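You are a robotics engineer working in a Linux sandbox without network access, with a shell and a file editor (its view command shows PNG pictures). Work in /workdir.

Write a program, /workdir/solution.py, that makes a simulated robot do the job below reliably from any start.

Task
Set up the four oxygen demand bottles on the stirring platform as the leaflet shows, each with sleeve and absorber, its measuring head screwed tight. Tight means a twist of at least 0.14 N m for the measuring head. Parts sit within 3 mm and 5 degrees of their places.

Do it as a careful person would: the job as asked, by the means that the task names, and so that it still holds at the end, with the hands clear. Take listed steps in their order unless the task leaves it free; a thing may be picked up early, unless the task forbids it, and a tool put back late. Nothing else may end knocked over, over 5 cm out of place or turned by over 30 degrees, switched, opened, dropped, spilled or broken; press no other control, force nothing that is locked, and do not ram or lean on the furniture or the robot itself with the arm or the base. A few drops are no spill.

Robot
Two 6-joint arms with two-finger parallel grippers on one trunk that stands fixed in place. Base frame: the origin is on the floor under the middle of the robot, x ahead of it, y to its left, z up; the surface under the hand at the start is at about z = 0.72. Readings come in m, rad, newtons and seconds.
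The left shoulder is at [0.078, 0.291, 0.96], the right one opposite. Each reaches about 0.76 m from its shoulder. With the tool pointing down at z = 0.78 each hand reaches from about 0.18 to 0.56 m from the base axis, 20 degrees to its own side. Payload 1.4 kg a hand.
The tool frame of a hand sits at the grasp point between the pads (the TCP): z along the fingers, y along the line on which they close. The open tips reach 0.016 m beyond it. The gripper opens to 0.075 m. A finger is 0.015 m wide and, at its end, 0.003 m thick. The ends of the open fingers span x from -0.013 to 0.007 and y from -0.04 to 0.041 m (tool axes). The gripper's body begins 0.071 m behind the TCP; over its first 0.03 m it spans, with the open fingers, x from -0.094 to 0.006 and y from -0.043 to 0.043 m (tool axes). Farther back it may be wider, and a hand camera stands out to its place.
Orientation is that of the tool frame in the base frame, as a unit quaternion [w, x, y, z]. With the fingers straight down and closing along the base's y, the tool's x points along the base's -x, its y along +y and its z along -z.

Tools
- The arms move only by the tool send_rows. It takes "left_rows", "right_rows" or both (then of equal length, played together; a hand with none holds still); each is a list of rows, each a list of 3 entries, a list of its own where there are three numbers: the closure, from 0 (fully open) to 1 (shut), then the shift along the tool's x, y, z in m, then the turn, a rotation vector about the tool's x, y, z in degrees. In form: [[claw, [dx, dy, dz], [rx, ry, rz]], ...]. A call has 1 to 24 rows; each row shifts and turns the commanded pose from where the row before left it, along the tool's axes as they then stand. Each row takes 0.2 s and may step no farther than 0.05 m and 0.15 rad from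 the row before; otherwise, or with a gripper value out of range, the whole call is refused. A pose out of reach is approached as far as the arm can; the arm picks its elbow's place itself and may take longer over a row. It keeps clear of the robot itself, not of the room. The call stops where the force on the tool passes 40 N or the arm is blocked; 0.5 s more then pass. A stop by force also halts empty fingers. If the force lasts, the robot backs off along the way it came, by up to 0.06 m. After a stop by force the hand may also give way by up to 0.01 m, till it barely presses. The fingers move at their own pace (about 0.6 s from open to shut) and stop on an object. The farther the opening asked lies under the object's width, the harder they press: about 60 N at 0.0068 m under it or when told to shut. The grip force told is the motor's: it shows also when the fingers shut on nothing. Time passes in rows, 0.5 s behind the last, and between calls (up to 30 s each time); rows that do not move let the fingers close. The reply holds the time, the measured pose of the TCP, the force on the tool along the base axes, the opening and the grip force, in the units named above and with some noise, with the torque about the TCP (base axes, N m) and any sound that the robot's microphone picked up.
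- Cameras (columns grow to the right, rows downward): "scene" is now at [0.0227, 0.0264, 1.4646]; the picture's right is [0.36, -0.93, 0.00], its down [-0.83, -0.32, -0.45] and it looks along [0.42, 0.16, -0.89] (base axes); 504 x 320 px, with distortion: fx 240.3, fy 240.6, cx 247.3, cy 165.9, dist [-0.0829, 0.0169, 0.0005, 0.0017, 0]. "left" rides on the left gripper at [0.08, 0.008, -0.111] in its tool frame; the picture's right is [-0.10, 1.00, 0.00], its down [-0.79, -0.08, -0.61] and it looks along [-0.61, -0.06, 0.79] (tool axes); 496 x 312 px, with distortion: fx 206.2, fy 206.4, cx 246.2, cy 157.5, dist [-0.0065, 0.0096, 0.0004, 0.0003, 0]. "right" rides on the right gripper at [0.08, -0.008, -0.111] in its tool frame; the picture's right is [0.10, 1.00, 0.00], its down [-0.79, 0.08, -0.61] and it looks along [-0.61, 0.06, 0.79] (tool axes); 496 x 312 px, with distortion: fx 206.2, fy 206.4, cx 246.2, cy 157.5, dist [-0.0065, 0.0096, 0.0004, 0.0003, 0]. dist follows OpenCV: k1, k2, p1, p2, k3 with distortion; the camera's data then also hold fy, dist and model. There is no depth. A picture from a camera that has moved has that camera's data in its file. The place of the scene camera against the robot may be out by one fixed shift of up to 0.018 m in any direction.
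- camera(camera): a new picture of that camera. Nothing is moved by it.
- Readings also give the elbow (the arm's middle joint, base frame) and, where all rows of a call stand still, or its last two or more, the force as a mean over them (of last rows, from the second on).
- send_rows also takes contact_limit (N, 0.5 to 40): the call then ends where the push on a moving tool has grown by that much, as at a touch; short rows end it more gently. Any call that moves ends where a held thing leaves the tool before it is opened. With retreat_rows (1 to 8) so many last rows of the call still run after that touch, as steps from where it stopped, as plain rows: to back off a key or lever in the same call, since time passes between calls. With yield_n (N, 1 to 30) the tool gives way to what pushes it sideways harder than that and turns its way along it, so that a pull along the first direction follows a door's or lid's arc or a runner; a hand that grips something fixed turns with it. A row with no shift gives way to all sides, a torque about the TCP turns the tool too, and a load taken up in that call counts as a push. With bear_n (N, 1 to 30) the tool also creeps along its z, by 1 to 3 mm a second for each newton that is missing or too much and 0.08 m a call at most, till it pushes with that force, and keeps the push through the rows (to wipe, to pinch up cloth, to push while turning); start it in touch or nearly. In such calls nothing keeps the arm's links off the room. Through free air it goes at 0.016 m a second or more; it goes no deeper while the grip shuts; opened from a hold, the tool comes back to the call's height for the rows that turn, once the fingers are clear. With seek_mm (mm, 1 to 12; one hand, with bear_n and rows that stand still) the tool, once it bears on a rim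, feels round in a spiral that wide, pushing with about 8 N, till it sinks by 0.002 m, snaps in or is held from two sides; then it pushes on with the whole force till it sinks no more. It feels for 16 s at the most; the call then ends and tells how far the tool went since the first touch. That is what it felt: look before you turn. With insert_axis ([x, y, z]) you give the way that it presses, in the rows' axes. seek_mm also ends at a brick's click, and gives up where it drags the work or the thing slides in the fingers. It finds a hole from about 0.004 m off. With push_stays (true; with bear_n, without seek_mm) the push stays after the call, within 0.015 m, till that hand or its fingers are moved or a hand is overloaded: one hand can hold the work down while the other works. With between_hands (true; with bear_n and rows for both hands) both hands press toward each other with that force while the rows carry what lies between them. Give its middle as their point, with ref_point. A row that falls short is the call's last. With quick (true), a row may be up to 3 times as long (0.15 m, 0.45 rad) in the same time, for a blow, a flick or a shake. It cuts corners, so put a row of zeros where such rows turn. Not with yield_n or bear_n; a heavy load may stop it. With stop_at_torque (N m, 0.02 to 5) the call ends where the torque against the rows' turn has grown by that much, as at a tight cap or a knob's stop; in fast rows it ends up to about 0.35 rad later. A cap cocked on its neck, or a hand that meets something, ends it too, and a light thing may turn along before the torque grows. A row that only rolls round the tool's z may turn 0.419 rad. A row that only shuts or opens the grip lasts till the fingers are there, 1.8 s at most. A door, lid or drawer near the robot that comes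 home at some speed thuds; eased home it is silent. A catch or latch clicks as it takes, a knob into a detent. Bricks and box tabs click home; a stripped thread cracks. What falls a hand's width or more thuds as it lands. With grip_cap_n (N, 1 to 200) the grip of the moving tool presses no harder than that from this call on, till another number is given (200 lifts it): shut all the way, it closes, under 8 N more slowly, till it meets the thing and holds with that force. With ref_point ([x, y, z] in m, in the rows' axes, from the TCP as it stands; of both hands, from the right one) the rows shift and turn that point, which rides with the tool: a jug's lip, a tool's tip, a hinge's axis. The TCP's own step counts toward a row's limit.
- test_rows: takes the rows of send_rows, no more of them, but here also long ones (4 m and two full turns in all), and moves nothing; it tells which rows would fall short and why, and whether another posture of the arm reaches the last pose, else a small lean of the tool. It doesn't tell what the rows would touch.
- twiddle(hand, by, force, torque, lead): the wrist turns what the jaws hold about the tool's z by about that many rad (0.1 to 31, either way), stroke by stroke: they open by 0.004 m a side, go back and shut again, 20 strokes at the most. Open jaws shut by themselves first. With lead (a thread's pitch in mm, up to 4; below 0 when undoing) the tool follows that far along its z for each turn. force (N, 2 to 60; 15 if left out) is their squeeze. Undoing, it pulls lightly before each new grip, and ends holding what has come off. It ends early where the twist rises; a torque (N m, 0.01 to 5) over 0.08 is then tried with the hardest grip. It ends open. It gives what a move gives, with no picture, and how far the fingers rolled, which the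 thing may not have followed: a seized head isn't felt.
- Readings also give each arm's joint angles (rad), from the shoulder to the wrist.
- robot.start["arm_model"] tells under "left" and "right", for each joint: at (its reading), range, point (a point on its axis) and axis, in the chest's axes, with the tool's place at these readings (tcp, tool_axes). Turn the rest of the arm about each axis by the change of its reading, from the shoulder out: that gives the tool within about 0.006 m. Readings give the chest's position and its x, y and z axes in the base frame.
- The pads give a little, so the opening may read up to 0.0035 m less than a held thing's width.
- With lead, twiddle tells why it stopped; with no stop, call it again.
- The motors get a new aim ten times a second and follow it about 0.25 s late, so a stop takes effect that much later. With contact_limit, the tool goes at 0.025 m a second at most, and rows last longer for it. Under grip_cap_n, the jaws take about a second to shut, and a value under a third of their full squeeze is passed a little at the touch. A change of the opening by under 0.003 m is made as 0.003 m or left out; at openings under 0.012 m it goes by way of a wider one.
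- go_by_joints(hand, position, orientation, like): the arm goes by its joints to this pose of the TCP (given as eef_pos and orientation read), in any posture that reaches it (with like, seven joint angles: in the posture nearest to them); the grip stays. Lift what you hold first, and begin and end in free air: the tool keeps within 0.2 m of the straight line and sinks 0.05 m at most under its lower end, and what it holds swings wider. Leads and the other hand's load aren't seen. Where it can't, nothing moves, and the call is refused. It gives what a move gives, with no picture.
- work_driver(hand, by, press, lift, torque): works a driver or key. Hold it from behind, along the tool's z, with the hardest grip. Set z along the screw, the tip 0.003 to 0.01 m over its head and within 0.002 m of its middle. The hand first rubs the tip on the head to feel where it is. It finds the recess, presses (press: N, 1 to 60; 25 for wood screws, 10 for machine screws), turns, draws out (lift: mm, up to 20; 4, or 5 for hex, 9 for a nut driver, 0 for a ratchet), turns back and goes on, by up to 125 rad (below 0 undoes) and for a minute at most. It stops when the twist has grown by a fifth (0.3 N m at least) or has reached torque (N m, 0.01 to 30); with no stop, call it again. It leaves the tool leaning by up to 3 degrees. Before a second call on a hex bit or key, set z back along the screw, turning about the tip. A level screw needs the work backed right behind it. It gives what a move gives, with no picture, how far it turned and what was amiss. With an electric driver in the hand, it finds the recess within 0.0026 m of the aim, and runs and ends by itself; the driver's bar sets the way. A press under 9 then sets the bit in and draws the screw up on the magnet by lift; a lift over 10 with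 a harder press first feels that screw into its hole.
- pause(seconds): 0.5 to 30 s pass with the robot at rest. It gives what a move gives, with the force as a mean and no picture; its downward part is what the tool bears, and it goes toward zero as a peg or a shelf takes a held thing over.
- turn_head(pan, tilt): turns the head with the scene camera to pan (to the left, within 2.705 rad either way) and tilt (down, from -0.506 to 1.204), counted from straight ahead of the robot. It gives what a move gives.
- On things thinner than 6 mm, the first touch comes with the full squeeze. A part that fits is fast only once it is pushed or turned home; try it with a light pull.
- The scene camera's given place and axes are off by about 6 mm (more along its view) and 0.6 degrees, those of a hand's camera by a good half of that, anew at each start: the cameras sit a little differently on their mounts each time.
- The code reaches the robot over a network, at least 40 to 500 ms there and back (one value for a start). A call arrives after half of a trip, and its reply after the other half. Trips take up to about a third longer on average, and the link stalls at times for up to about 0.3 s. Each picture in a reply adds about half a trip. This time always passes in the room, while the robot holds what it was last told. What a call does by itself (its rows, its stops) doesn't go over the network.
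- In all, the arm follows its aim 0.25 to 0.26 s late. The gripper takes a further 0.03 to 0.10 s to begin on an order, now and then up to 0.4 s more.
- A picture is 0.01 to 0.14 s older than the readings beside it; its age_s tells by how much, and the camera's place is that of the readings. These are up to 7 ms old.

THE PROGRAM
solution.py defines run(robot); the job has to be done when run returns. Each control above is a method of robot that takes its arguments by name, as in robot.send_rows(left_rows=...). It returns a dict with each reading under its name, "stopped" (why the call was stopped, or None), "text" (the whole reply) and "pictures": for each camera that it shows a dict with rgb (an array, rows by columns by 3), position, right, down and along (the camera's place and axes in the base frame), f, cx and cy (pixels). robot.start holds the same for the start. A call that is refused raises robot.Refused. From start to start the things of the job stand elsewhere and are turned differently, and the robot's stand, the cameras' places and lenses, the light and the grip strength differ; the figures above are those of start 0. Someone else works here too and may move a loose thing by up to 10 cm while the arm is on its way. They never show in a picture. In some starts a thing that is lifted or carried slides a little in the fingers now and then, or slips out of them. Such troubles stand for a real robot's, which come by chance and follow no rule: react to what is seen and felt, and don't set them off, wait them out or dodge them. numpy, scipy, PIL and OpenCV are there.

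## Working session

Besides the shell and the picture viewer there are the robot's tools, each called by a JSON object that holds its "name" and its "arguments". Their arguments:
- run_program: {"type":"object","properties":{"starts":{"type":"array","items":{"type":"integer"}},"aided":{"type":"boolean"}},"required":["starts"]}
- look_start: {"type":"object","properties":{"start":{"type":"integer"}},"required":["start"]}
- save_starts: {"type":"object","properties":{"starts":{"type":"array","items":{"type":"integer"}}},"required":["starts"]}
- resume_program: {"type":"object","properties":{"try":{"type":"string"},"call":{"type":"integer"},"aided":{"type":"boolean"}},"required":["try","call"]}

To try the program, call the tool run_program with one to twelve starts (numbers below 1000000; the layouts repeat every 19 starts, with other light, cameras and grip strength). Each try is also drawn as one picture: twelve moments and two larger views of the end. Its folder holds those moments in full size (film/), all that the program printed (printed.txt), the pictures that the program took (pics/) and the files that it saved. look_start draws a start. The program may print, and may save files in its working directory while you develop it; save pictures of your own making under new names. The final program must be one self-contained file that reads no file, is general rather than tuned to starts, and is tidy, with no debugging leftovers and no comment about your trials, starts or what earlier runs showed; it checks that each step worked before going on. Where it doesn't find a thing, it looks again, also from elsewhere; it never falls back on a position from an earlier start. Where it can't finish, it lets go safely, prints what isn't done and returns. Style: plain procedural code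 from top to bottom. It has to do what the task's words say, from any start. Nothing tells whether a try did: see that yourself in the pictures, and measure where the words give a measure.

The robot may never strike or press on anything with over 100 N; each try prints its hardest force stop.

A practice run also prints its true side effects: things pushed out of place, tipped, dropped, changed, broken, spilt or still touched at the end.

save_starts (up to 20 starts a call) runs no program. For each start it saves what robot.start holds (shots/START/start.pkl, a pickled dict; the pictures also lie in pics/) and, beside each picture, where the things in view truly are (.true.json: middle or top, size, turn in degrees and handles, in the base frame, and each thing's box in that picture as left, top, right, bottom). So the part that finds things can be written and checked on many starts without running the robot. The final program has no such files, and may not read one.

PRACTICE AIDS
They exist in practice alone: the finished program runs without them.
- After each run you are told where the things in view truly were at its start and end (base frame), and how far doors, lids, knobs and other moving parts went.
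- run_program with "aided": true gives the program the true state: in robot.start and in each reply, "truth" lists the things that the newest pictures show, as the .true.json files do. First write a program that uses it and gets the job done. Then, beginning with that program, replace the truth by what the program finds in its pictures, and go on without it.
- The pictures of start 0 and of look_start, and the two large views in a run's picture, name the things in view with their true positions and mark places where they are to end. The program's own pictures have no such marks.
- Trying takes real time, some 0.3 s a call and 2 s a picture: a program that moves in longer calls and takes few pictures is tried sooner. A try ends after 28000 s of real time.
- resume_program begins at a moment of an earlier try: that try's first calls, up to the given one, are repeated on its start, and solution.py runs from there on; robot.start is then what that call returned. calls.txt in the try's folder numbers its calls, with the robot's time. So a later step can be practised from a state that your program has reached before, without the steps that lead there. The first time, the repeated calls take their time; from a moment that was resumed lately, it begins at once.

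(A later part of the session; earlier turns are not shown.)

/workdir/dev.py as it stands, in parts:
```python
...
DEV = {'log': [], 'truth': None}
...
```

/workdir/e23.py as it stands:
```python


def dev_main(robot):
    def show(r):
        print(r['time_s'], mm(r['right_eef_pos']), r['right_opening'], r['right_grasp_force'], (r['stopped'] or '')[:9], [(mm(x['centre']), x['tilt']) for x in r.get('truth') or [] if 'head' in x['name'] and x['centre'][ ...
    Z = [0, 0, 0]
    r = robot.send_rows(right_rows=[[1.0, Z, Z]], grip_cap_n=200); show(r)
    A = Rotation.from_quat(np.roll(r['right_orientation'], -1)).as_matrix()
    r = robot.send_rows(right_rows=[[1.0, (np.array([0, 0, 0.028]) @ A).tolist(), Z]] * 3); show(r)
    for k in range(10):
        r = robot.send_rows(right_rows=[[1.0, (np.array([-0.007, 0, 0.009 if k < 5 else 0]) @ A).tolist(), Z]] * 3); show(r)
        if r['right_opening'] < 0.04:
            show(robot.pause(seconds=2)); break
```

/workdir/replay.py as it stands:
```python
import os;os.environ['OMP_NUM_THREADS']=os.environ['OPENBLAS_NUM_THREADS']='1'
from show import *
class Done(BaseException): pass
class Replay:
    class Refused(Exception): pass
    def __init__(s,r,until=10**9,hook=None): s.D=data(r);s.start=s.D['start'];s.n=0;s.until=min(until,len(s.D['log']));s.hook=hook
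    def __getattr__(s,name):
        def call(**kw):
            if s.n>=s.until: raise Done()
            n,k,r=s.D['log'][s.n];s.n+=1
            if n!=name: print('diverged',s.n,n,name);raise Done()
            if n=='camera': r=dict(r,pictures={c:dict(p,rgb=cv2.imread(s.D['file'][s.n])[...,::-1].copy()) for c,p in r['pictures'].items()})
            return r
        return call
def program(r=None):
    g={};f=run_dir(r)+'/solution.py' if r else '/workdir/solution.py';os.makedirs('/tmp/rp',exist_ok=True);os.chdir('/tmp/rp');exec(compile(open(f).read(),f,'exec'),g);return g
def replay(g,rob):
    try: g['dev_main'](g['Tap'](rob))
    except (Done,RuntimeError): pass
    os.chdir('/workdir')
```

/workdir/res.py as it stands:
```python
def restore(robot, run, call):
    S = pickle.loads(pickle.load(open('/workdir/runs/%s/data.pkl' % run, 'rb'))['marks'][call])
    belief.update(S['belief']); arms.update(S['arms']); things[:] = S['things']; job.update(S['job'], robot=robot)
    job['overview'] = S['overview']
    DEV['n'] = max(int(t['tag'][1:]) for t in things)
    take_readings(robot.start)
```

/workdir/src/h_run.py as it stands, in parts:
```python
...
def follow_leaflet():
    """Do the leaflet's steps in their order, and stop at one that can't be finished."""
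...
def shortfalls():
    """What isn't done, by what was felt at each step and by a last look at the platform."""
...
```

```bash
cd /workdir && cat src/e_plan.py
```

```text
# ---------------------------------------------------------------- planning

TILTS = np.radians(np.arange(-40, 91, 5))
SLANTS = np.radians(np.arange(-176, 181, 4))
TURNS = np.radians(np.arange(-104, 105, 8))
DETOUR = 4.0


def by_the_tips(slant):
    """Whether a slant is among those that reach farthest along the bench."""
    return np.abs(slant - np.radians(66)) < 0.05


def grip_pose(kind, place, axis, azimuth, slant):
    """The hand's pose for gripping a part, with the fingers at a slant to its axis.

    Small parts go between the tips, and so does a head at the slants that reach farthest.
    """
    azimuth, slant = np.broadcast_arrays(aligned(axis, azimuth), slant)
    axes = tool(azimuth, slant - pitch(axis, azimuth))
    cos, sin, degrees = np.cos(slant), np.sin(slant), np.degrees(slant)
    x, z, height = 0 * cos, 0 * cos, 0 * cos + 0.077
    if kind == 'head':
        z = 0.019 * by_the_tips(slant)
        height = np.interp(np.abs(degrees), [100, 120], [0.038, 0.026]) + z / 2
    elif kind != 'bottle':
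        x = 0.0067 * sin - 0.002 * cos
        z = 0.012 - 0.006 * ramp(np.abs(degrees), 60, 72) * (kind == 'sleeve')
        tips = 0.016 * cos + np.maximum(0.0067 * sin, -0.004 * sin)
        height = (0.028 if kind == 'sleeve' else 0.038) + tips - x * sin - z * cos
    return place + height[..., None] * axis - x[..., None] * axes[..., 0] - z[..., None] * axes[..., 2], axes


def strain(hand, points, axes, opening, boxes, rise):
    """A cost for working at each pose; infinite where the hand doesn't fit in or doesn't reach."""
    margin = np.minimum(*[joint_margin(hand, points + UP * z, axes) for z in (0, rise)])
    cost, within = np.full(margin.shape, np.inf), (margin > 0.005) & (axes[..., 2, 2] < 0.02)
    centres, radii = arm_balls(hand, points[within], axes[within], opening)
    above = centres[..., 2] - radii - TABLE
    above[:, :2 * len(FINGER_BALLS)] += 0.003
    gap = np.minimum(box_gap(centres, radii, boxes), above.min(-1))
    over_racks = above[:, 2 * len(FINGER_BALLS):].min(-1)
    cost[within] = np.where(gap > 0.003, 4 * np.exp(-gap / 0.008) + ramp(over_racks, 0.035, 0.01)
                            + 2 * np.exp(-margin[within] / 0.08), np.inf)
    return cost


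def grip_costs(kind, place, axis, boxes):
    """The cost of gripping a part by hand, slant and turn; what has failed there costs more."""
    costs = []
    for hand in SIDE:
        azimuths = aligned(axis, bearing(shoulder(hand), place) + TURNS)
        tilts = (SLANTS[:, None] - pitch(axis, azimuths) + np.pi) % (2 * np.pi) - np.pi
        easy = np.abs(tilts - 0.4) < 1.2
        points, axes = grip_pose(kind, place, axis, azimuths, SLANTS[:, None])
        cost = np.where(easy, 0.4 * TURNS ** 2 + 0.4 * (tilts - 0.45) ** 2, np.inf)
        cost[easy] += strain(hand, points[easy], axes[easy], gap_of(GRIP[kind]['claw']), boxes,
                             max(GRIP[kind]['hover'], 0.05))
        cost += by_the_tips(SLANTS[:, None]) * (kind == 'head')
        for spot, same_hand, slant, azimuth in job['failed'][kind]:
            unlike = ((SLANTS[:, None] - slant) / 0.2) ** 2 + ((azimuths - aligned(axis, azimuth)) / 0.3) ** 2
            cost += (distance(spot, place) < 0.02) * (0.5 + (hand == same_hand) * np.exp(-unlike))
        costs.append(cost)
    return np.array(costs)


def best_carry(start, start_costs, end, end_costs):
    """The cheapest hand, slant and azimuths for carrying a part between two places."""
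    total = start_costs.min(-1) + end_costs.min(-1)
    best = np.unravel_index(total.argmin(), total.shape)
    hand = list(SIDE)[best[0]]
    return {'cost': total.min(), 'hand': hand, 'slant': SLANTS[best[1]], 'end': end,
            'take': bearing(shoulder(hand), start) + TURNS[start_costs[best].argmin()],
            'give': bearing(shoulder(hand), end) + TURNS[end_costs[best].argmin()]}


def part_on(support, kind):
    return next((thing for thing in every(kind) if thing['on'] is support), None)


def vacant(kind):
    """What still waits for a part of this kind, from the side farthest from where those stand."""
    supports = [thing for thing in every(FIT[kind]['on'])
                if (thing['on'] or kind == 'bottle') and not part_on(thing, kind)]
    return sorted(supports, key=lambda thing: foot(thing)[1], reverse=kind in ('absorber', 'head'))


def next_carry(kind):
    """The part to take next, so that the others can follow, its support and how to carry it."""
    parts, supports, filled, carries = loose(kind), vacant(kind), [], []
    for part, support in itertools.product(parts, supports):
        if distance(foot(part), foot(support)) < 0.03:
            parts, supports = [part], [support]
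    for support in supports[:len(parts)]:
        end = foot(support) + UP * FIT[kind]['let go']
        gone = [foot(part) for part in parts if filled]
        there = grip_costs(kind, end, UP, obstacles(gone + [end]) + filled)
        carries.append([])
        for part in parts:
            here = grip_costs(kind, *foot_and_axis(part), obstacles(gone + [foot(part)]) + filled)
            carry = best_carry(foot(part), here, end, there)
            carry['least'] = min(carry['cost'], here.min() + there.min() + DETOUR,
                                 100 if filled else 1000)
            carry['direct'] = carry['cost'] < here.min() + there.min() + DETOUR
            carries[-1].append(carry)
        filled = filled + posts(kind, end)
    order = min(itertools.permutations(range(len(parts)), len(carries)),
                key=lambda order: sum(row[i]['least'] for row, i in zip(carries, order)))
    return parts[order[0]], supports[0], carries[0][order[0]]


def bare_spots(view, part, axis):
    """Spots among the parts' first places that are seen to have room for a part with this axis."""
    x, y = np.meshgrid(np.arange(0.22, 0.75, 0.035), np.arange(-0.3, 0.6, 0.035))
    spots = np.stack([x.ravel(), y.ravel(), np.full(x.size, TABLE)], 1)
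    bench = cv2.convexHull(np.float32(job['homes'][:, :2]))
    spots = spots[[cv2.pointPolygonTest(bench, tuple(spot[:2]), True) > -0.03 for spot in spots]]
    along = np.outer([-1, 1], axis * [1, 1, 0]) * max(HEIGHT[part['kind']] / 2 - 0.025, 0)
    spots = spots[box_gap(spots[:, None] + along, 0.05, obstacles([foot(part)])) > 0]
    patch = np.vstack([end + heading(np.arange(16) * np.pi / 8) * radius
                       for end in along for radius in (0.01, 0.02, 0.03, 0.04)])
    light = np.log(cv2.GaussianBlur(view['rgb'].mean(2), (0, 0), 1) + 4)
    rough = np.abs(light - cv2.GaussianBlur(light, (0, 0), 2.5))
    rough *= cv2.erode(unexplained(view, [part]), np.ones((11, 11)))
    roughness = sample(rough, pixels(view, spots[:, None] + patch)).max(1)
    plain = roughness < max(np.percentile(roughness, 25) * 1.5, 0.02)
    return spots[plain & ~hidden_by_robot(view, spots[:, None] + patch).any(1)]


def plan_detour(part, view, end, later):
    """How to carry a part to a bare spot, from which it can go on to its end among later boxes.

    A fallen part is laid down there at the heading that suits; this may take more than one detour.
    """
    kind, (start, axis) = part['kind'], foot_and_axis(part)
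    boxes, later_boxes = obstacles([start]), later([start])
    here = grip_costs(kind, start, axis, boxes)
    there = grip_costs(kind, end, UP, later([start, end]))
    best = {'cost': np.inf}
    for frame in [np.eye(3)] if upright(axis) else fallen_frames(kind, 30):
        stops = resting_feet(kind, bare_spots(view, part, frame[:, 2]), frame[:, 2])
        stops = stops[np.argsort(distance(stops, start) + 1.5 * distance(stops, end))]
        for stop in stops[distance(stops, start) > 0.03][:70 if upright(axis) else 25]:
            carry = best_carry(start, here, stop, grip_costs(kind, stop, frame[:, 2], boxes))
            if carry['cost'] < best['cost']:
                onward = grip_costs(kind, stop, frame[:, 2], later_boxes)
                carry['cost'] += min(best_carry(stop, onward, end, there)['cost'],
                                     onward.min() + there.min() + 3 * DETOUR)
                best = min(best, dict(carry, frame=frame), key=lambda option: option['cost'])
    return best


def with_bottles_in(clear_at):
    """The obstacles as they will be once the bottles stand in the rings."""
    boxes = obstacles(list(clear_at) + [foot(bottle) for bottle in loose('bottle')])
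    for ring in every('ring'):
        if all(distance(foot(ring), place) > 0.02 for place in clear_at):
            boxes = boxes + posts('bottle', foot(ring))
    return boxes


def shut_in(part):
    """Whether the bottles, once in the rings, will be badly in the way of taking this part."""
    now, later = [grip_costs(part['kind'], *foot_and_axis(part), boxes([foot(part)])).min()
                  for boxes in (obstacles, with_bottles_in)]
    return later > now + 2.5


def viewpoint(hand, spot, beside=None, steepness=0.15):
    """A free pose from which the hand's camera sees a spot, well aside of another eye if given."""
    grid = np.meshgrid(np.arange(0.2, 0.62, 0.04), bearing(shoulder(hand), spot) + TURNS * 0.7,
                       np.arange(0.88, 1.05, 0.04), 0, np.arange(0.0, 1.1, 0.2))
    polar = np.stack([values.ravel() for values in grid], 1)
    polar[:, 3] = (bearing(from_polar(hand, polar)[0], spot) - polar[:, 1] + np.pi) % (2 * np.pi) - np.pi
    points, axes = from_polar(hand, polar)
    place, turn = arms[hand]['mount']
    rays = points + axes @ place - spot
    right, down, along = -np.einsum('ni,nij->jn', rays, axes @ turn)
    merit = 1 / (np.linalg.norm(rays, axis=1) + 0.1) * (1 - 0.1 * polar[:, 3] ** 2)
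    if beside is not None:
        merit *= np.linalg.norm(np.cross(unit(rays), unit(beside - spot)), axis=1) ** 2
    merit *= ((np.abs(right) < 0.2 * along) & (np.abs(down) < 0.45 * along) & (along > 0.19)
              & (unit(rays)[:, 2] > steepness) & (joint_margin(hand, points, axes) > 0.05))
    best = np.argsort(-merit)[:min(np.count_nonzero(merit), 600)]
    centres, radii = arm_balls(hand, points[best], axes[best], FULL_OPENING)
    other = arm_balls(OTHER[hand], *hand_frame(OTHER[hand])[:2], arms[OTHER[hand]]['opening'])
    free = ((box_gap(centres, radii, obstacles()) > 0.035) & (ball_gap(centres, radii, *other) > 0.05)
            & ((centres[..., 2] - radii).min(-1) > TABLE + 0.13))
    sight = spot + unit(rays[best])[:, None] * np.arange(0.035, 0.3, 0.015)[:, None]
    width = np.zeros(sight.shape[1])
    room = np.minimum(box_gap(sight, width, obstacles([spot])), ball_gap(sight, width, *other))
    merit = merit[best] * free * (0.1 + ramp(room, -0.005, 0.015))
    return (points[best[merit.argmax()]], axes[best[merit.argmax()]]) if merit.any() else None


def turning_pose(head, azimuth, tilt, height, short):
    """The hand's pose for gripping a head on its bottle at some height, short of the head's axis."""
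    axes = tool(azimuth, tilt)
    return foot(head) + UP * height - axes[..., 2] * short, axes


def turning_costs(hand, head, height, short):
    """The cost of gripping a head on its bottle, by tilt and turn, and the poses for it."""
    poses = turning_pose(head, bearing(shoulder(hand), foot(head)) + TURNS, TILTS[:, None], height, short)
    return strain(hand, *poses, gap_of(0.15), obstacles([foot(head)]), 0.035), poses


def plan_strokes(head):
    """The hand, grip and azimuths that give the longest easy stroke for running a head down."""
    best = (-np.inf, None)
    for hand in SIDE:
        costs = turning_costs(hand, head, 0.038, 0.0)[0] + 0.2 * TURNS ** 2 + 0.3 * np.abs(TILTS[:, None])
        for steps in range(2, 16):
            worst = np.lib.stride_tricks.sliding_window_view(costs, steps + 1, 1).max(-1)
            tilt, last = np.unravel_index(worst.argmin(), worst.shape)
            azimuths = bearing(shoulder(hand), foot(head)) + TURNS[[last + steps, last]]
            option = (1.2 * np.log(steps) - worst.min(), (hand, (TILTS[tilt], 0.038, 0.0), *azimuths))
            best = max(best, option, key=lambda option: option[0])
    return best[1]


def holding_pose(bottle, azimuth, tilt):
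    axes = tool(azimuth, tilt)
    return foot(bottle) + UP * 0.077 - axes[..., 2] * 0.008, axes


def plan_tightening(head):
    """Poses for one hand to hold the bottle while the other turns the head in short strokes."""
    best = (np.inf, None)
    for hand, (short, steps, drawback) in itertools.product(SIDE, [(0.005, 3, 0), (0.011, 3, 1), (0.012, 2, 3)]):
        holder, place = OTHER[hand], foot(head)
        grid = np.meshgrid(bearing(shoulder(holder), place) + TURNS, np.radians([66, 70, 74, 78, 82]))
        azimuths, tilts = [values.ravel() for values in grid]
        points, axes = holding_pose(head['on'], azimuths, tilts)
        holds = strain(holder, points, axes, gap_of(0.1), obstacles([place]), 0.1) + drawback
        costs, poses = turning_costs(hand, head, 0.048, short)
        within = np.isfinite(costs)
        balls = arm_balls(hand, *[part[within] for part in poses], gap_of(0.2))
        for i in np.argsort(holds):
            if holds[i] >= best[0]:
                break
            gap = ball_gap(*balls, *arm_balls(holder, points[i], axes[i], 2 * RADIUS['bottle']))
            total = costs + holds[i]
            total[within] += np.where(gap > 0.004, 4 * np.exp(-gap / 0.012), np.inf)
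            worst = np.lib.stride_tricks.sliding_window_view(total, steps + 1, 1).max(-1)
            tilt, last = np.unravel_index(worst.argmin(), worst.shape)
            turns = bearing(shoulder(hand), place) + TURNS[[last + steps, last]]
            option = (worst.min(), (hand, (TILTS[tilt], 0.048, short), *turns, (azimuths[i], tilts[i])))
            best = min(best, option, key=lambda option: option[0])
    return best[1]
```

```bash
cd /workdir && cat src/g_handle.py; cat res.py
```

```text
# ---------------------------------------------------------------- taking and placing

def attach(thing, hand):
    """From now on count a gripped thing from the hand; the pads have centred it between them."""
    (point, axes, hand_slopes), (place, own_axes, slopes) = hand_frame(hand), thing_frame(thing)
    out = unit(np.cross(axes[:, 1], own_axes[:, 2]))
    frame = np.column_stack([out, axes[:, 1], np.cross(out, axes[:, 1])])
    slopes = frame.T @ (slopes - carried(hand_slopes, place - point))[:3] * [[1], [0], [1]]
    restate(thing['at'], np.r_[(place - point) @ frame * [1, 0, 1], 0, 0],
            [0.0007, 0.0003, 0.0005, 0.008, 0.015], np.eye(5, 3) @ slopes)
    arms[hand]['load'] = GRIP[thing['kind']]['weight']
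    thing.update(frame=axes.T @ frame, hand=hand, on=None)


def detach(thing, support, frame=np.eye(3)):
    """A thing that is let go should rest on its support or, without one, on the bench below it."""
    kind, (place, _, slopes) = thing['kind'], thing_frame(support or thing)
    place[2] = place[2] + FIT[kind]['rest'] if support else resting_feet(kind, place, frame[:, 2])[2]
    rest_at(thing, place, frame, [FIT[kind]['aside']] * 2 + [0.004 if support else 0.0005, 0.02],
            slopes[:3] * [[1], [1], [0]])


def stand(thing, support):
    """Note that a thing is known to rest upright on this support."""
    place, _, slopes = thing_frame(support)
    restate(thing['at'][2:], [place[2] + FIT[thing['kind']]['rest'], 0, 0], [0.0004, 0.006, 0.006],
            slopes[2:5] * [[1], [0], [0]])
    thing['on'] = support


def holding(hand, kind):
    return GRIP[kind]['least'] < arms[hand]['opening'] < 2 * RADIUS[kind] + 0.006


def close_in(hand, kind, marks, pose, hover):
    """Bring the open fingers down to a pose, looking as they go; False if the marks given don't show."""
    if not travel(hand, pose()[0] + UP * hover, pose()[1]):
        return False
    if not shown(marks, [hand]) and marks and not shown(marks, [hand]):
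        marks[0]['missed'] += 3
        return False
    settle(hand, pose()[0] + UP * hover, pose()[1], aside=0.002, above=0.004)
    line(hand, *pose())
    leeway = GRIP[kind]['leeway']
    if settle(hand, *pose(), aside=0.0012, above=leeway + 0.001):
        look(hand)
        if settle(hand, *pose(), (0, 0, 0.008), 0.0008, leeway):
            return True
    lift(hand, hover)
    return False


def take(part, hand, azimuth, slant):
    """Grip a part and lift it clear; False, with the hand empty and clear, if that didn't work."""
    kind, grip = part['kind'], GRIP[part['kind']]
    park(OTHER[hand])
    set_claw(hand, grip['claw'], grip_cap_n=grip['squeeze'])
    if not close_in(hand, kind, [part], lambda: grip_pose(kind, *foot_and_axis(part), azimuth, slant),
                    grip['hover']):
        return False
    set_claw(hand, 1.0)
    attach(part, hand)
    if holding(hand, kind):
        lift(hand, 0.045, 0.008)
    return holding(hand, kind)


def held_at(hand, place, azimuth, axis=UP):
    """The hand's pose that gives the held part this place and axis, and the lever to its foot."""
    (point, axes, _), (spot, own_axis) = hand_frame(hand), foot_and_axis(held(hand))
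    lever, own_axis, azimuth = (spot - point) @ axes, own_axis @ axes, aligned(axis, azimuth)
    axes = tool(azimuth, np.arctan2(-own_axis[0], -own_axis[2]) - pitch(axis, azimuth))
    return place - axes @ lever, axes, lever


def watch(hand, spot):
    """Bring the other hand's camera to see a spot from the side; return the cameras that see it."""
    other = OTHER[hand]
    pose = viewpoint(other, spot, camera_frame({'camera': hand})[0])
    if not pose:
        return [hand, 'scene']
    set_claw(other, 0.0)
    travel(other, *pose)
    return [hand, other]


def line_up(hand, place, way, cameras, support, aside):
    """Trim till the cameras show the held part at its place; False if they don't show the two."""
    part = held(hand)
    if np.linalg.norm(place() - foot(part)) > 0.015:
        line(hand, *held_at(hand, place(), *way)[:2], 0.006)
    for _ in range(5):
        settle(hand, *held_at(hand, place(), *way), aside=0.7 * aside, above=0.0015)
        unsettle(part, 0.15)
        views = [look(camera) for camera in cameras]
        if not all(any(shows(view, thing) for view in views) for thing in (part, support) if thing):
            return False
        error = place() - foot(part)
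        if np.hypot(*error[:2]) < aside and abs(error[2]) < 0.0025:
            break
    return np.hypot(*error[:2]) < 2.5 * aside and abs(error[2]) < 0.004


def lower(hand, place, way, slack):
    """Lower the held part's foot to a place; False if it is held up by more than the slack."""
    part = held(hand)
    line(hand, *held_at(hand, place, *way)[:2], 0.004)
    for _ in range(2):
        if foot(part)[2] - place[2] > slack:
            work_down(hand, 0.006)
    return foot(part)[2] - place[2] < slack


def insert(hand, support, way, cameras):
    """Lower the held part into or onto its support, trying again where it lands on the rim."""
    part = held(hand)
    fit = FIT[part['kind']]

    def at(height):
        return lambda: foot(support) + UP * height

    def deepest():
        point, axes, _ = hand_frame(hand)
        tips = point[2] + (FINGER[4:7] @ axes[2]).min()
        return max(fit['let go'], fit['rim'] + 0.0025 + foot(part)[2] - tips)

    for _ in range(4):
        if not holding(hand, part['kind']):
            return False
        unsettle(part, 0.7)
        if (line_up(hand, at(fit['clear'] + 0.012), way, cameras, support, 0.002)
                and line_up(hand, at(fit['rim'] + 0.004), way, cameras, support, fit['aside'])
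                and lower(hand, at(fit['rim'] - 0.009)(), way, 0.005)):
            lower(hand, at(deepest())(), way, 0.004)
            if foot(part)[2] < at(max(deepest(), fit['rest']) + 0.005)()[2]:
                return True
        lift(hand, at(fit['clear'] + 0.012)()[2] - foot(part)[2], 0.006)
        unsettle(part, 1.5)
        unsettle(support, 0.7)
    return False


def let_go(hand, support, frame=np.eye(3)):
    """Take the weight off the hand, open it and lift it clear of the part."""
    part = held(hand)
    arms[hand]['load'] = 0.0
    lift(hand, 0.0)
    detach(part, support, frame)
    set_claw(hand, GRIP[part['kind']]['claw'])
    lift(hand, GRIP[part['kind']]['hover'], 0.008)


def inspect(thing):
    """Look at a thing with one hand's camera after the other; whether one of them shows it."""
    hands = sorted(SIDE, key=lambda hand: distance(shoulder(hand), foot(thing)))
    return any(shows(view, thing) for hand in hands for view in close_up(hand, middle_of(thing), thing['kind'] == 'absorber'))


def plugged(view, sleeve):
    """Whether a view shows a sleeve in whose mouth something covers the red of the bore."""
    mouth = pixels(view, foot(sleeve)[None] + UP * HEIGHT['sleeve'])
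    return (shows(view, sleeve) and view['fits'][id(sleeve)]['share'] > 0.4
            and sample(view['free'], mouth)[0] > 0.99 and sample(view['maps']['sleeve'], mouth)[0] < 0.1)


def seated(part, support, cameras):
    """Whether some camera shows a part upright in the middle of its support, at the right height."""
    for hand in (None, *SIDE):
        detach(part, support)
        views = close_up(hand, middle_of(part)) if hand else [look(camera) for camera in cameras]
        place, axis = foot_and_axis(part)
        right = (distance(place, foot(support)) < 0.0045 and axis[2] > np.cos(0.08)
                 and abs(place[2] - foot(support)[2] - FIT[part['kind']]['rest']) < 0.0035)
        if any(right and shows(view, part) or part['kind'] == 'absorber' and plugged(view, support)
               for view in views):
            if not right:
                detach(part, support)
            stand(part, support)
            return True
    part['missed'] += 3
    return False


def put_on(hand, support, azimuth):
    """Carry the held part to its support, put it in or on, and see that it sits right."""
    part = held(hand)
    fit = FIT[part['kind']]
    travel(hand, *held_at(hand, foot(support) + UP * (fit['clear'] + 0.02), azimuth)[:2])
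    if not holding(hand, part['kind']):
        return False
    cameras = watch(hand, foot(support) + UP * (fit['rim'] + 0.005))
    if not insert(hand, support, (azimuth, UP), cameras) and holding(hand, part['kind']):
        return False
    let_go(hand, support)
    return seated(part, support, cameras)


def put_down(hand, place, azimuth, frame):
    """Stand or lay the held part at a free place, with the axes of this frame."""
    part, way = held(hand), (azimuth, frame[:, 2])
    park(OTHER[hand])
    travel(hand, *held_at(hand, place + UP * 0.05, *way)[:2])
    cameras = watch(hand, place + frame[:, 2] * HEIGHT[part['kind']] / 2 + UP * 0.015)
    if not holding(hand, part['kind']):
        return False
    unsettle(part, 0.7)
    above = 0.027 if part['kind'] == 'absorber' else 0.012
    line_up(hand, lambda: place + UP * above, way, cameras, None, 0.001)
    lower(hand, place - UP * 0.002, way, 0.004)
    let_go(hand, None, frame)
    return shown([part], cameras)


def carry_out(part, support, carry):
    """Take a part and put it on a support or, without one, on the bench."""
    hand, kind, home, frame = carry['hand'], part['kind'], foot(part), part['frame']
    if not take(part, hand, carry['take'], carry['slant']):
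        job['failed'][kind].append((home, hand, carry['slant'], carry['take']))
    elif (put_on(hand, support, carry['give']) if support
          else put_down(hand, carry['end'], carry['give'], carry['frame'])):
        return True
    else:
        job['failed'][kind].append((carry['end'], hand, carry['slant'], carry['give']))
    if part['hand'] and holding(hand, kind):
        put_down(hand, home, carry['take'], frame)
    recover(part, hand)
    return False


def recover(part, hand):
    """After a failed step, get the hand empty and clear."""
    if part['hand']:
        arms[hand]['load'] = 0.0
        forget(part)
        set_claw(hand, GRIP[part['kind']]['claw'])
        lift(hand, GRIP[part['kind']]['hover'])


def review():
    """Strike off what is no longer at its place and look for it; False if something stays lost."""
    for thing in doubtful():
        if not inspect(thing):
            forget(thing)
    return not missing() or search([overview()])


def fill(kind):
    """Bring a part of this kind to the next support that waits for one."""
    part, support, carry = next_carry(kind)
    if not carry['direct']:
        carry = plan_detour(part, overview(), carry['end'], obstacles)
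    return np.isfinite(carry['cost']) and carry_out(part, support if carry.get('direct') else None, carry)


# ---------------------------------------------------------------- screwing

def turn(hand, head, grip, start, end, press=0.0, lead=0.0):
    """Swing the hand about the head's axis from one azimuth to another."""
    azimuths = np.linspace(start, end, int(abs(end - start) / 0.07) + 3)[1:]
    points, axes = turning_pose(head, azimuths, *grip)
    return follow(hand, joints_for(hand, points + np.outer(azimuths - start, UP * lead), axes), press)


def shaken(head):
    """Note that a head and its bottle may have shifted together, and that the head may have sunk."""
    bottle = head['on']
    loosen(bottle['at'], [0.001, 0.001, 0, 0.005, 0.005])
    place, axes, slopes = thing_frame(bottle)
    lever = axes[:, 2] * (foot(head)[2] - place[2])
    restate(head['at'], np.r_[place + lever, belief['mean'][bottle['at'][3:]]],
            [0.0004, 0.0004, 0.0008, 0.005, 0.005], carried(slopes, lever)[:5])


def regrip(hand, head, grip, start, end):
    """Open, swing back, look at the head and grip it anew."""
    set_claw(hand, 0.15)
    turn(hand, head, grip, end, start)
    settle(hand, *turning_pose(head, start, *grip), aside=0.0012)
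    shaken(head)
    look(hand)
    settle(hand, *turning_pose(head, start, *grip), aside=0.001)


def slack_of(head):
    """How far a head stands above the end of its thread."""
    return foot(head)[2] - foot(head['on'])[2] - SCREWED_HEIGHT


def run_down(head, total, press):
    """Turn a head with one hand, pressing on it so that its bottle stands fast in the ring."""
    plan = plan_strokes(head)
    if not plan:
        return False
    hand, grip, start, end = plan
    park(OTHER[hand])
    set_claw(hand, 0.1, grip_cap_n=60)
    if not close_in(hand, 'head', [head], lambda: turning_pose(head, start, *grip), 0.05):
        return False
    for strokes_left in reversed(range(int(np.ceil(total / (start - end))))):
        set_claw(hand, 1.0)
        give = forward(hand, arms[hand]['q'])[2][2] ** 2 @ (1 / STIFFNESS)
        force = min(press, 0.075 / give)
        lift(hand, 0.0, press=force)
        lead = THREAD_LEAD * (slack_of(head) > 0)
        turn(hand, head, grip, start, end, force, lead)
        belief['mean'][head['at'][2]] -= lead * (start - end)
        line(hand, *turning_pose(head, end, *grip))
        if strokes_left:
            regrip(hand, head, grip, start, end)
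    set_claw(hand, 0.1)
    lift(hand, 0.05, 0.008)
    shaken(head)
    look(hand)
    return force


def tighten(head, plan):
    """Hold the bottle with one hand and turn the head with the other till both feel it stop."""
    hand, grip, start, end, hold = plan
    holder, bottle, tight = OTHER[hand], head['on'], False
    park(hand)
    set_claw(holder, 0.08, grip_cap_n=60)
    if not close_in(holder, 'bottle', [bottle, head], lambda: holding_pose(bottle, *hold), 0.11):
        return False
    set_claw(holder, 1.0)
    set_claw(hand, 0.15, grip_cap_n=60)
    if holding(holder, 'bottle') and close_in(hand, 'head', [], lambda: turning_pose(head, start, *grip), 0.035):
        for _ in range(36):
            set_claw(hand, 1.0)
            azimuth = start
            while azimuth > end + 0.01 and not tight and holding(hand, 'head'):
                turn(hand, head, grip, azimuth, azimuth - 0.06)
                azimuth -= 0.06
                tight = arms[hand]['twist'] - arms[holder]['twist'] > 1.3
            turn(hand, head, grip, azimuth, azimuth + 0.05)
            if tight or not holding(hand, 'head'):
                break
            regrip(hand, head, grip, start, azimuth + 0.05)
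        set_claw(hand, 0.15)
        lift(hand, 0.035, 0.008)
    park(hand)
    set_claw(holder, 0.08)
    lift(holder, 0.11, 0.01)
    return tight


def screw_on(head):
    """Run a head down its thread and make it tight; True once that has been felt and seen."""
    total = THREAD_TURN + 0.8
    for _ in range(3):
        if run_down(head, total, 7.0):
            plan = plan_tightening(head)
            tight = tighten(head, plan) if plan else run_down(head, 2.5, 26.0) > 18
            shaken(head)
            loosen(head['at'][2], 0.003)
            if inspect(head) and tight and slack_of(head) < 0.0025:
                return True
        total = max(slack_of(head), 0) / THREAD_LEAD + 0.8
    return False




def restore(robot, run, call):
    S = pickle.loads(pickle.load(open('/workdir/runs/%s/data.pkl' % run, 'rb'))['marks'][call])
    belief.update(S['belief']); arms.update(S['arms']); things[:] = S['things']; job.update(S['job'], robot=robot)
    job['overview'] = S['overview']
    DEV['n'] = max(int(t['tag'][1:]) for t in things)
    take_readings(robot.start)
```

```bash
cd /workdir && cat dev.py; cat e18.py; cat mk.sh; tail -3 runs/037_start2021/calls.txt | cut -c1-200; grep -n -E "TOPPLED|new |recover" runs/037_start2012/dev.txt | cut -c1-200 | tail -22
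```

```text
# ================================================================ practice wrapper
import pickle, time, traceback, os
np.set_printoptions(precision=4, suppress=True, linewidth=200)
DEV = {'log': [], 'truth': None}


class Tap:
    def __init__(self, robot):
        self.robot, self.start, self.Refused = robot, robot.start, robot.Refused

    def __getattr__(self, name):
        def call(**kw):
            r = getattr(self.robot, name)(**kw)
            if r.get('truth') is not None:
                DEV['truth'] = r['truth']
            slim = dict(r, pictures={c: {k: v for k, v in p.items() if k != 'rgb'} for c, p in (r.get('pictures') or {}).items()})
            DEV['log'].append((name, {k: v for k, v in kw.items() if 'rows' not in k}, slim))
            if r.get('stopped') or 'short by' in r['text'] or 'sound' in r['text'] or 'heard' in r['text']:
                say('>>', [l[:200] for l in r['text'].split('\n') if not any(l.startswith(k) for k in ['time_s', 'left_', 'right_', 'chest', 'head pan', 'taken', 'stops so']) and 'allow a turn' not in l])
            return r
        return call


def say(*a):
    if 'out' not in DEV:
        DEV['out'] = open('dev.txt', 'w')
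    print('#%d' % len(DEV['log']), *a, file=DEV['out'], flush=True)


def state():
    return {'belief': belief, 'arms': arms, 'things': things, 'job': {k: v for k, v in job.items() if k not in ('robot', 'overview')},
            'overview': {k: v for k, v in job.get('overview', {}).items() if k not in ('maps', 'rgb', 'free', 'fits', 'bodies')}}


def spy(name, after):
    inner = globals()[name]

    def outer(*a, **k):
        r = inner(*a, **k)
        after(r, *a, **k)
        return r
    globals()[name] = outer


def tag(t):
    if 'tag' not in t:
        DEV['n'] = DEV.get('n', -1) + 1
        t['tag'] = t['kind'][0] + str(DEV['n'])
    return t['tag']


def told(v, _):
    say('look', v['camera'], 'ok' if v['trusted'] else 'UNTRUSTED', ' '.join((tag(t) if f['seen'] else tag(t).upper()) + '!' * int(f['surprise'] > 16) + '*' * bool(t['hand']) for t in things if (f := v['fits'].get(id(t)))))
    DEV.setdefault('fits', {})[len(DEV['log'])] = {tag(t): {k: (np.float32(x) if k == 'uv' else x) for k, x in f.items() if k not in ('points', 'normals', 'stripe')} for t in things if (f := v['fits'].get(id(t)))}


spy('digest', told)
spy('confirmed', lambda r, views, t, *a: r and say('new', tag(t), foot(t), t['frame'][:, 2].round(2), np.round(job['scores'][-1][2], 2)))
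real_run = globals().get('run')


def run(robot):
    t0 = time.process_time()
    try:
        dev_main(Tap(robot))
    except Exception:
        print(traceback.format_exc()[-350:])
    finally:
        pickle.dump({'log': DEV['log'], 'fits': DEV.get('fits'), 'marks': DEV.get('marks'), 'start': robot.start, 'state': state()}, open('data.pkl', 'wb'))
        print('calls', len(DEV['log']), 'cpu', round(time.process_time() - t0))


def dev_main(robot):
    real_run(robot)


def true_of(t):
    c = [x for x in DEV['truth'] or [] if t['kind'] in x['name'].replace('oxygen demand ', '')]
    if not c:
        return None
    p = foot(t) + foot_and_axis(t)[1] * HEIGHT[t['kind']] / 2
    x = min(c, key=lambda x: np.linalg.norm(x['centre'] - p))
    return x if np.linalg.norm(x['centre'] - p) < 0.05 else None


def mm(v):
    return (np.array(v) * 1e3).round(1).tolist()


def lined(r, hand, place, azimuth, cameras, support, aside):
    t = held(hand)
    a, b = true_of(t), support and (true_of(support) if support['kind'] != 'ring' else None)
    x = belief['mean'][t['at']]
    say('line_up', r, tag(t), 'err', mm(foot(t) - place()), 'in hand', mm(x[:3]), np.degrees(x[3:]).round(1), 'open', arms[hand]['opening'],
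        *(['TRUE', mm(np.array(a['centre'][:2]) - b['centre'][:2]) if b else '', 'dz', mm(a['foot_top_z'][0] - foot(t)[2]), 'tilt', a['tilt']] if a else []))


def sat(r, t, s, cameras):
    height = FIT[t['kind']]['rest']
    a = true_of(t)
    say('seated', r, tag(t), mm(foot(t) - foot(s) - UP * height), np.degrees(belief['mean'][t['at'][3:]]).round(1), *(['TRUE', a['foot_top_z'][0], a['tilt']] if a else []))


def swung(r, hand, head, *a):
    h, b = true_of(head), true_of(head['on'])
    say('regrip', r, 'slack', mm(slack_of(head)), *(['TRUE', h['foot_top_z'][0], 'yaw', (h['yaw'] - b['yaw']) % 360, b['yaw'], 'tilt', h['tilt'], b['tilt']] if h and b else []))


def before(name, note):
    inner = globals()[name]

    def outer(*a, **k):
        note(*a, **k)
        return inner(*a, **k)
    globals()[name] = outer


def mark():
    DEV.setdefault('marks', {})[len(DEV['log'])] = pickle.dumps(state())


spy('line_up', lined)
spy('seated', sat)
spy('regrip', swung)
spy('lower', lambda r, hand, place, az, slack: say('lower', r, mm(foot(held(hand)) - place)))
spy('take', lambda r, part, hand, *a: say('take', r, tag(part), 'open', arms[hand]['opening'], arms[hand]['squeeze']))
spy('close_in', lambda r, hand, kind, t, pose, hover: say('close_in', r, hand, t and tag(t[0]), mm(hand_frame(hand)[0] - pose()[0])))
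spy('travel', lambda r, hand, p, a: r or say('TRAVEL FAILED', hand, p, hand_frame(hand)[0]))
spy('plan_strokes', lambda r, head: say('strokes', r and (r[0], np.degrees([r[1][0], *r[2:4]]).round())))
spy('plan_tightening', lambda r, head: say('tightening', r and (r[0], r[1][2], np.degrees([r[1][0], *r[2:4], *r[4]]).round())))
spy('turn', lambda r, hand, head, grip, start, end, *a: end < start and say('turn', hand[0], round(np.degrees(end)), round(np.degrees(azimuth_and_tilt(hand_frame(hand)[1])[0]), 1), 'T', arms[hand]['twist'], arms[OTHER[hand]]['twist'], 'Fz', DEV['log'][-1][2][hand + '_ft_force'][2]))
spy('screw_on', lambda r, head: say('SCREWED', r, tag(head), mm(slack_of(head))))
before('carry_out', lambda part, support, c: say('CARRY', tag(part), foot(part), support and tag(support), c['hand'], np.degrees([c['slant'], c['take'], c['give']]).round(), round(c['cost'], 1)))
before('recover', lambda part, hand: (say('RECOVER', tag(part)), print('recover', tag(part), len(DEV['log']), end='; ')))
before('fill', lambda kind: mark())
before('screw_on', lambda head: mark())
before('let_go', lambda hand, support, *a: say('let_go', arms[hand]['opening'], arms[hand]['squeeze']))


def too_many(part, hand):
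    DEV['recoveries'] = DEV.get('recoveries', 0) + 1
    if DEV['recoveries'] > DEV.get('most', 5):
        raise SystemError('gave up')


before('recover', too_many)

spy('inspect', lambda r, t: say('inspect', r, tag(t)))
before('search', lambda views: len(DEV['log']) > 10 and print('search', missing(), len(DEV['log']), end='; '))
cd /workdir; cat src/*.py dev.py e18.py $1 > solution.py
339 818.2 s send_rows
340 823.2 s send_rows
341 823.3 s camera
17:#6 new b15 [0.515 0.405 0.72 ] [0. 0. 1.] [0.88]
27:#24 new a16 [0.2775 0.0275 0.727 ] [0. 0. 1.] [1.16 1.02 0.98 1.04]
28:#24 new a17 [0.275 0.07  0.727] [0. 0. 1.] [1.11 0.97 0.92 0.97]
29:#24 new a18 [ 0.28  -0.015  0.727] [0. 0. 1.] [1.12 0.89 0.96 0.99]
30:#24 new a19 [0.275  0.1125 0.727 ] [0. 0. 1.] [1.19 1.09 1.07 0.84]
46:#63 TOPPLED True head 90 22.41669603215896 5.153086142764801
64:#106 TOPPLED True head 90 319.131735039583 4.670706581683519
72:#133 TOPPLED False sleeve 80.5 207.1365031027832 5.851390632931032
92:#185 TOPPLED True bottle 90 248.3705477616119 2.5968041042933074
94:#190 TOPPLED False absorber 90 55.819415288933655 inf
112:#235 TOPPLED True absorber 90 258.7170403952224 2.0824945701683766
114:#240 TOPPLED False head 180 0 inf
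124:#259 new h20 [ 0.3743 -0.1076  0.7459] [ 0.77 -0.64 -0.  ] [1.04 0.71 0.98 0.65 0.95 1.01 1.03 1.04]
125:#259 new h21 [ 0.2655 -0.1064  0.7459] [ 0.91  0.42 -0.  ] [1.05 0.89 0.95]
130:#271 new h22 [ 0.2655 -0.1064  0.7459] [ 0.91  0.42 -0.  ] [1.05 0.89 0.95 0.72 0.87 0.88]
131:#271 new h23 [ 0.3743 -0.1076  0.7459] [ 0.77 -0.64 -0.  ] [1.04 0.71 0.98 0.65 0.95 1.01 1.02 1.04 0.88 0.76 0.95 0.81]
132:#271 new s24 [0.21 0.07 0.72] [0. 0. 1.] [0.89 0.88 0.86]
135:#281 new s25 [0.21 0.07 0.72] [0. 0. 1.] [0.88 0.88 0.86 0.88 0.88]
136:#281 new b26 [0.4886 0.5163 0.7468] [ 0.34  0.94 -0.  ] [0.74 0.73 0.69 0.64 0.76 0.75 0.57]
139:#289 new a27 [0.5175 0.56   0.727 ] [0. 0. 1.] [0.98 0.72 0.76 0.88 0.68 0.53 0.5 ]
146:#309 new a28 [ 0.4982 -0.2221  0.7259] [ 0.17  0.98 -0.  ] [0.84 0.75 0.63 0.78 0.81 0.69 0.61 0.58 0.68 0.54 0.81 0.97]
149:#316 new a29 [ 0.4982 -0.2221  0.7259] [ 0.17  0.98 -0.  ] [0.83 0.75 0.63 0.78 0.81 0.69 0.61 0.58 0.68 0.55 0.81 0.97 0.64 0.74]
```

```bash
cd /workdir && cat res.py > e23.py && cat >> e23.py <<'E'



def dev_main(robot):
    restore(robot, '037_start2021', 341)
    DEV['most'] = 6
    follow_leaflet()
    print(shortfalls())
E
sh mk.sh e23.py; cat t39.py t40.py; sed -n 124,165p runs/037_start2012/dev.txt | cut -c1-160
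```

```text
# offline detection of fallen parts from recorded searches
from replay import *
import time
def prepare(r,until):
    """state of the old program at the end of its first re-search sweeps"""
    g=program(r);rob=Replay(r);keep={}
    inner=g['detect']
    def det(views,kind,least,*a):
        keep.setdefault('first',views[0]['rgb'])
        if rob.n>until: keep.update(views=views,kind=kind);raise Done()
        return inner(views,kind,least,*a)
    g['detect']=det;g['print']=lambda *a,**k:None
    def after(res,*a): keep['homes']=np.array([g['foot'](t) for t in g['things']])
    g['spy']('survey',after)
    replay(g,rob)
    S=dict(belief=g['belief'],arms=g['arms'],things=g['things'],job={k:v for k,v in g['job'].items() if k!='robot'},**keep,truth=rob.D['log'][rob.n-1][2].get('truth'))
    pickle.dump(S,open('/workdir/fallen_%s_%d.pkl'%(r,until),'wb'))
if __name__=='__main__':
    from multiprocessing import Pool
    Pool(2).starmap(prepare,[('034_start2008',112),('030_start2008',1060),('030_start2016',1240),('028_start2005',296),('034_start2019',510),('034_start2016',670)])
from replay import *
import time
def test(f):
    g=program();os.chdir('/workdir');S=pickle.load(open(f,'rb'))
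    g['belief'].update(S['belief'],spare=[]);g['arms'].update(S['arms']);g['things'][:]=S['things'];g['job'].update(S['job'],homes=S['homes']);g['job']['first picture']=S['first']
    for t in g['things']: t.setdefault('frame',np.eye(3))
    for v in S['views']: v['maps']=g['colour_maps'](v)
    g['say']=lambda *a:None
    g['spy']('likely_spots',lambda r,*a:print('  spots',len(r)))
    g['spy']('likeness',lambda r,*a:print('  likeness up %.2f fallen %.2f'%(r[0].max(),r[1:].max())))
    g['spy']('confirmed',lambda r,v,t,*a:print('  ',r,g['foot'](t).round(3),t['frame'][:,2].round(2),np.round(g['job']['scores'][-1][2],2)))
    print(f,S['kind'],len(S['views']),[(t['centre'],t['tilt'],t['yaw']) for t in S['truth'] or [] if S['kind'] in t['name'] and t['tilt']>5])
    t=time.time();g['detect'](S['views'],S['kind'],0.25,True);print('  time',round(time.time()-t,1))
for f in sys.argv[1:] or sorted(glob.glob('fallen_*.pkl')): test(f)
#259 new h20 [ 0.3743 -0.1076  0.7459] [ 0.77 -0.64 -0.  ] [1.04 0.71 0.98 0.65 0.95 1.01 1.03 1.04]
#259 new h21 [ 0.2655 -0.1064  0.7459] [ 0.91  0.42 -0.  ] [1.05 0.89 0.95]
#262 look left ok r3 h5 h7 s9
#264 look left ok r1 r3 h5 h7 s9
#269 look right ok r0 r1 r2 r3 H5! h7 s9 s10 s11 b13 b15 a16 a17 a19
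#271 look right ok r0 r1 r3 h5 h7 s9 b14 a16 a17 a19
#271 new h22 [ 0.2655 -0.1064  0.7459] [ 0.91  0.42 -0.  ] [1.05 0.89 0.95 0.72 0.87 0.88]
#271 new h23 [ 0.3743 -0.1076  0.7459] [ 0.77 -0.64 -0.  ] [1.04 0.71 0.98 0.65 0.95 1.01 1.02 1.04 0.88 0.76 0.95 0.81]
#271 new s24 [0.21 0.07 0.72] [0. 0. 1.] [0.89 0.88 0.86]
#276 look left ok r0 r1 r2 h5 s9 s11 a16 a17 a19 h22 h23
#281 look right ok r0 r1 r2 s10 s11 b15 a16 a17 a19
#281 new s25 [0.21 0.07 0.72] [0. 0. 1.] [0.88 0.88 0.86 0.88 0.88]
#281 new b26 [0.4886 0.5163 0.7468] [ 0.34  0.94 -0.  ] [0.74 0.73 0.69 0.64 0.76 0.75 0.57]
#285 look left ok b13 b15
#289 look right ok r2 s10 b13 b14 b15
#289 new a27 [0.5175 0.56   0.727 ] [0. 0. 1.] [0.98 0.72 0.76 0.88 0.68 0.53 0.5 ]
#293 look left ok b13 b15
#297 look right ok r2 s10 b13 b14 b15
#301 look left ok R2! s10 b14 b15
#303 look left ok b13 b15
#305 look left ok r0 r1 r2 r3 h7 s10 s11 b13 b14 b15 a16 a17 a19
#307 look left ok r0 r1 r2 r3 h5 h7 s9 s10 s11 b15 a16 a17 a19 h22 h23 s25
#309 new a28 [ 0.4982 -0.2221  0.7259] [ 0.17  0.98 -0.  ] [0.84 0.75 0.63 0.78 0.81 0.69 0.61 0.58 0.68 0.54 0.81 0.97]
#312 look left ok r3 h5 h7 s9 h23
#316 look right ok r1 r3 h7 h23
#316 new a29 [ 0.4982 -0.2221  0.7259] [ 0.17  0.98 -0.  ] [0.83 0.75 0.63 0.78 0.81 0.69 0.61 0.58 0.68 0.55 0.81 0.97 0.64 0.74]
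#318 look right ok r3 h5 h7 s9 h22 h23 a29
#320 look right ok r0 r1 r3 h5 h7 h23 a29
#322 look right ok r0 r1 r2 r3 h5! h7! s9! S11! h22! h23! s25 a29!
```

{"name": "resume_program", "arguments": {"try": "037_start2021", "call": 341, "aided": true}}

```text
start 2021: the program ran to its end; ended at 2224 s after 773 calls; force stops 0; side effects: none; picture: runs/038_start2021/film.png
truly, at the start (base frame, m): stirring platform middle [0.478, 0.165, 0.741], turned -90.0 degrees; oxygen demand bottle middle [0.517, 0.519, 0.782], turned 162.0 degrees; rubber sleeve middle [0.389, 0.467, 0.743], turned 131.0 degrees; absorber capsule middle [0.257, 0.128, 0.752], turned -83.0 degrees; oxygen demand bottle middle [0.525, 0.692, 0.782], turned -132.0 degrees; rubber sleeve middle [0.58, 0.196, 0.743], turned -173.0 degrees; absorber capsule middle [0.262, 0.087, 0.752], turned -83.0 degrees; oxygen demand bottle middle [0.269, 0.493, 0.782], turned 21.0 degrees; rubber sleeve middle [0.379, 0.079, 0.743], turned 120.0 degrees; absorber capsule middle [0.267, 0.045, 0.752], turned -83.0 degrees; oxygen demand bottle middle [0.642, 0.457, 0.782], turned -34.0 degrees; rubber sleeve middle [0.366, -0.087, 0.743], turned 109.0 degrees; absorber capsule middle [0.272, 0.003, 0.752], turned -83.0 degrees; measuring head middle [0.577, -0.148, 0.747], turned 73.0 degrees; measuring head middle [0.481, -0.104, 0.747], turned 151.0 degrees; measuring head middle [0.46, -0.205, 0.747], turned 46.0 degrees
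truly, at the end (base frame, m): stirring platform middle [0.478, 0.165, 0.741], turned -90.0 degrees; oxygen demand bottle middle [0.478, 0.209, 0.81], turned 61.0 degrees; rubber sleeve middle [0.478, 0.298, 0.862], turned 108.0 degrees; oxygen demand bottle middle [0.479, 0.121, 0.81], turned 135.0 degrees; rubber sleeve middle [0.479, 0.209, 0.862], turned -119.0 degrees; oxygen demand bottle middle [0.479, 0.033, 0.81], turned -111.0 degrees; rubber sleeve middle [0.479, 0.034, 0.862], turned 58.0 degrees; oxygen demand bottle middle [0.479, 0.298, 0.81], turned -90.0 degrees; rubber sleeve middle [0.478, 0.122, 0.862], turned 136.0 degrees; measuring head middle [0.577, -0.148, 0.747], turned 73.0 degrees; measuring head middle [0.51, 0.435, 0.746], turned -8.0 degrees; measuring head middle [0.426, 0.651, 0.746], turned -111.0 degrees; measuring head middle [0.297, -0.224, 0.747], turned -32.0 degrees; green cartridge middle [0.413, 0.855, 0.763], turned -90.0 degrees; cartridge holder middle [0.413, 0.955, 0.736], turned -90.0 degrees; manifold lid middle [0.533, 0.935, 0.736], turned -92.0 degrees
recover b12 17; search ['bottle'] 21; recover a19 533; search ['absorber'] 538; recover h29 649; recover h29 653; search ['head'] 662; recover h35 708; recover h35 712; search ['head'] 721; ^^^^^^^^^^
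  File "solution.py", line 2105, in outer
    return inner(*a, **k)
  File "solution.py", line 1804, in carry_out
    recover(part, hand)
    ~~~~~~~^^^^^^^^^^^^
  File "solution.py", line 2104, in outer
    note(*a, **k)
    ~~~~^^^^^^^^^
  File "solution.py", line 2134, in too_many
    raise SystemError('gave up')
SystemError: gave up

calls 773 cpu 200
```

```bash
cd /workdir && grep -v -E "regrip|turn [lr]" runs/038_start2021/dev.txt | awk -F'[# ]' '$2<130' | cut -c1-170
```

```text
#0 CARRY b12 [0.5168 0.5226 0.72  ] r3 left [ 28.  50. -33.] 0.1
#5 look left ok b12 b13 b15 h29
#12 look left ok b12 b13 b15 h21 h29
#14 close_in True left b12 [-0.7, -0.1, -2.8]
#16 >> ['stopped in row 7 (left hand): the held thing left the tool; the commanded pose is now the measured one']
#17 take False b12 open 0.03 52.6
#17 RECOVER b12
#21 look scene ok r0 r1 r2 r3 h4 h7 s8 s10 s11 b13 b15 a17 a18 a19 h21 s23 a25 b27 h29
#23 look left ok r0 R1! r2 s10 s11 b13 b15 h21 b27 h29
#25 look left ok r0 r1 r2 r3 h4 h7 s8 s10 b15 a17 a18 a19 h21 s23 a25
#27 look left ok r0 r1 r2 r3 h7 s8 s10 b15 h21 s23 a25
#29 look left ok r0 r1 r2 r3 h7 s8 s10 b15 s23 a25
#32 look right ok r0 R1! R3! h4 h7 s8 s10 b15 s23 a25
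#34 look right ok r1 r3 h7 s8 s10 s11 b13 a17 a18 a19 s23 B27 H29!
#36 look right ok r0 r1 R2 r3 h7 s8 s11 b13 b15 h21 s23 b27 h29!
#38 look right ok r0 r1 r2 r3 h7 s8 s10 s11 b13 b15 a17 a18 a19 h21 B27 h29
#39 new b30 [0.51 0.52 0.72] [0. 0. 1.] [0.86 0.89 0.85 0.91 0.81]
#41 look left ok b13 b15 h21
#45 look right ok r0 r2 s10 s11 b13 b15 H21! B27 h29
#45 new b31 [0.51 0.52 0.72] [0. 0. 1.] [0.86 0.89 0.85 0.91 0.8  0.85 0.92]
#45 CARRY b27 [0.2212 0.5301 0.7469] r3 left [ 60.  23. -33.] 1.2
#51 look left ok s11 h21 b27 h29! b31
#56 look left ok s11 b27 h29
#58 close_in True left b27 [-0.3, -0.3, -0.5]
#60 take True b27 open 0.054 53.0
#68 look left ok r3 h7 b27*
#69 look right ok r0 r1 R2 r3 h7 s11 b13 b15 a17 a18 a19 h21 b27* b31
#73 look left ok r3 h7 b27*
#74 look right ok r0 r1 R2 r3 h7 b13 b15 a17 a18 a19 h21 b27* b31
#74 line_up True b27 err [-0.7, 1.1, -0.9] in hand [-4.1, 0.4, -76.2] [-0.   1.4] open 0.0537 TRUE  dz 0.4 tilt 1
#76 look left ok r3 h7 b27*
#77 look right ok r0 r1 R2 r3 h7 b13 b15 a17 a18 a19 h21 b27* h29 b31
#77 line_up True b27 err [-0.3, 0.3, 1.3] in hand [-4.2, 0.4, -76.4] [-0.   1.3] open 0.0537 TRUE  dz 0.2 tilt 1
#78 lower True [-1.0, -0.0, -0.1]
#79 lower True [0.3, -0.2, 1.7]
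#79 let_go 0.0537 52.9
#83 look left ok h7 b27
#84 look right ok r0 r1 R2 r3 h7 s11 b13 b15 a17 a18 a19 h21 b27 h29 b31
#84 seated True b27 [1.0, -0.4, 0.0] [0. 0.] TRUE 0.748 0
#84 CARRY b13 [0.524  0.6953 0.7205] r1 left [ 40.  40. -55.] 0.3
#90 look left ok b13
#95 look left ok b13
#97 close_in True left b13 [0.4, 0.1, -1.1]
#99 take True b13 open 0.055 52.9
#107 look left ok r1 r3 h4 s8 s10 b13* s23 a25 b27
#108 look right ok R0 r1 r2 r3 s11 b13* b15 a18 a19 h21 b27 h29 b31
#112 look left ok r1 r3 h4 s8 s10 b13* s23 a25 b27
#113 look right ok R0! r1 r2 r3 s11 b13* b15 a18 a19 h21 b27 h29 b31
#113 line_up True b13 err [-1.4, -0.4, -1.0] in hand [-2.1, 0.1, -74.4] [0. 1.] open 0.0542 TRUE  dz 0.5 tilt 1
#116 look left ok r1 r3 h4 s8 s10 b13* s23 a25 b27
#117 look right ok R0! r1 r2 r3 s11 b13* b15 a18 a19 h21 b27 h29 b31
#117 line_up True b13 err [0.4, -0.6, 0.2] in hand [-2.1, 0.2, -74.4] [0.  1.1] open 0.0542 TRUE  dz 0.3 tilt 2
#118 lower True [-1.1, 0.6, 0.5]
#119 lower True [-0.6, 0.0, 2.1]
#119 let_go 0.0542 49.6
#123 look left ok r3 h4 h7 s8 b13 s23 a25 b27
#124 look right ok R0 r1 r2 r3 s11 b13 b15 a18 a19 h21 b27 h29 b31
#124 seated True b13 [-0.1, 0.1, 0.0] [0. 0.] TRUE 0.748 0
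#124 CARRY b31 [0.5122 0.5209 0.7197] r0 left [ 48.  50. -44.] 1.1
```

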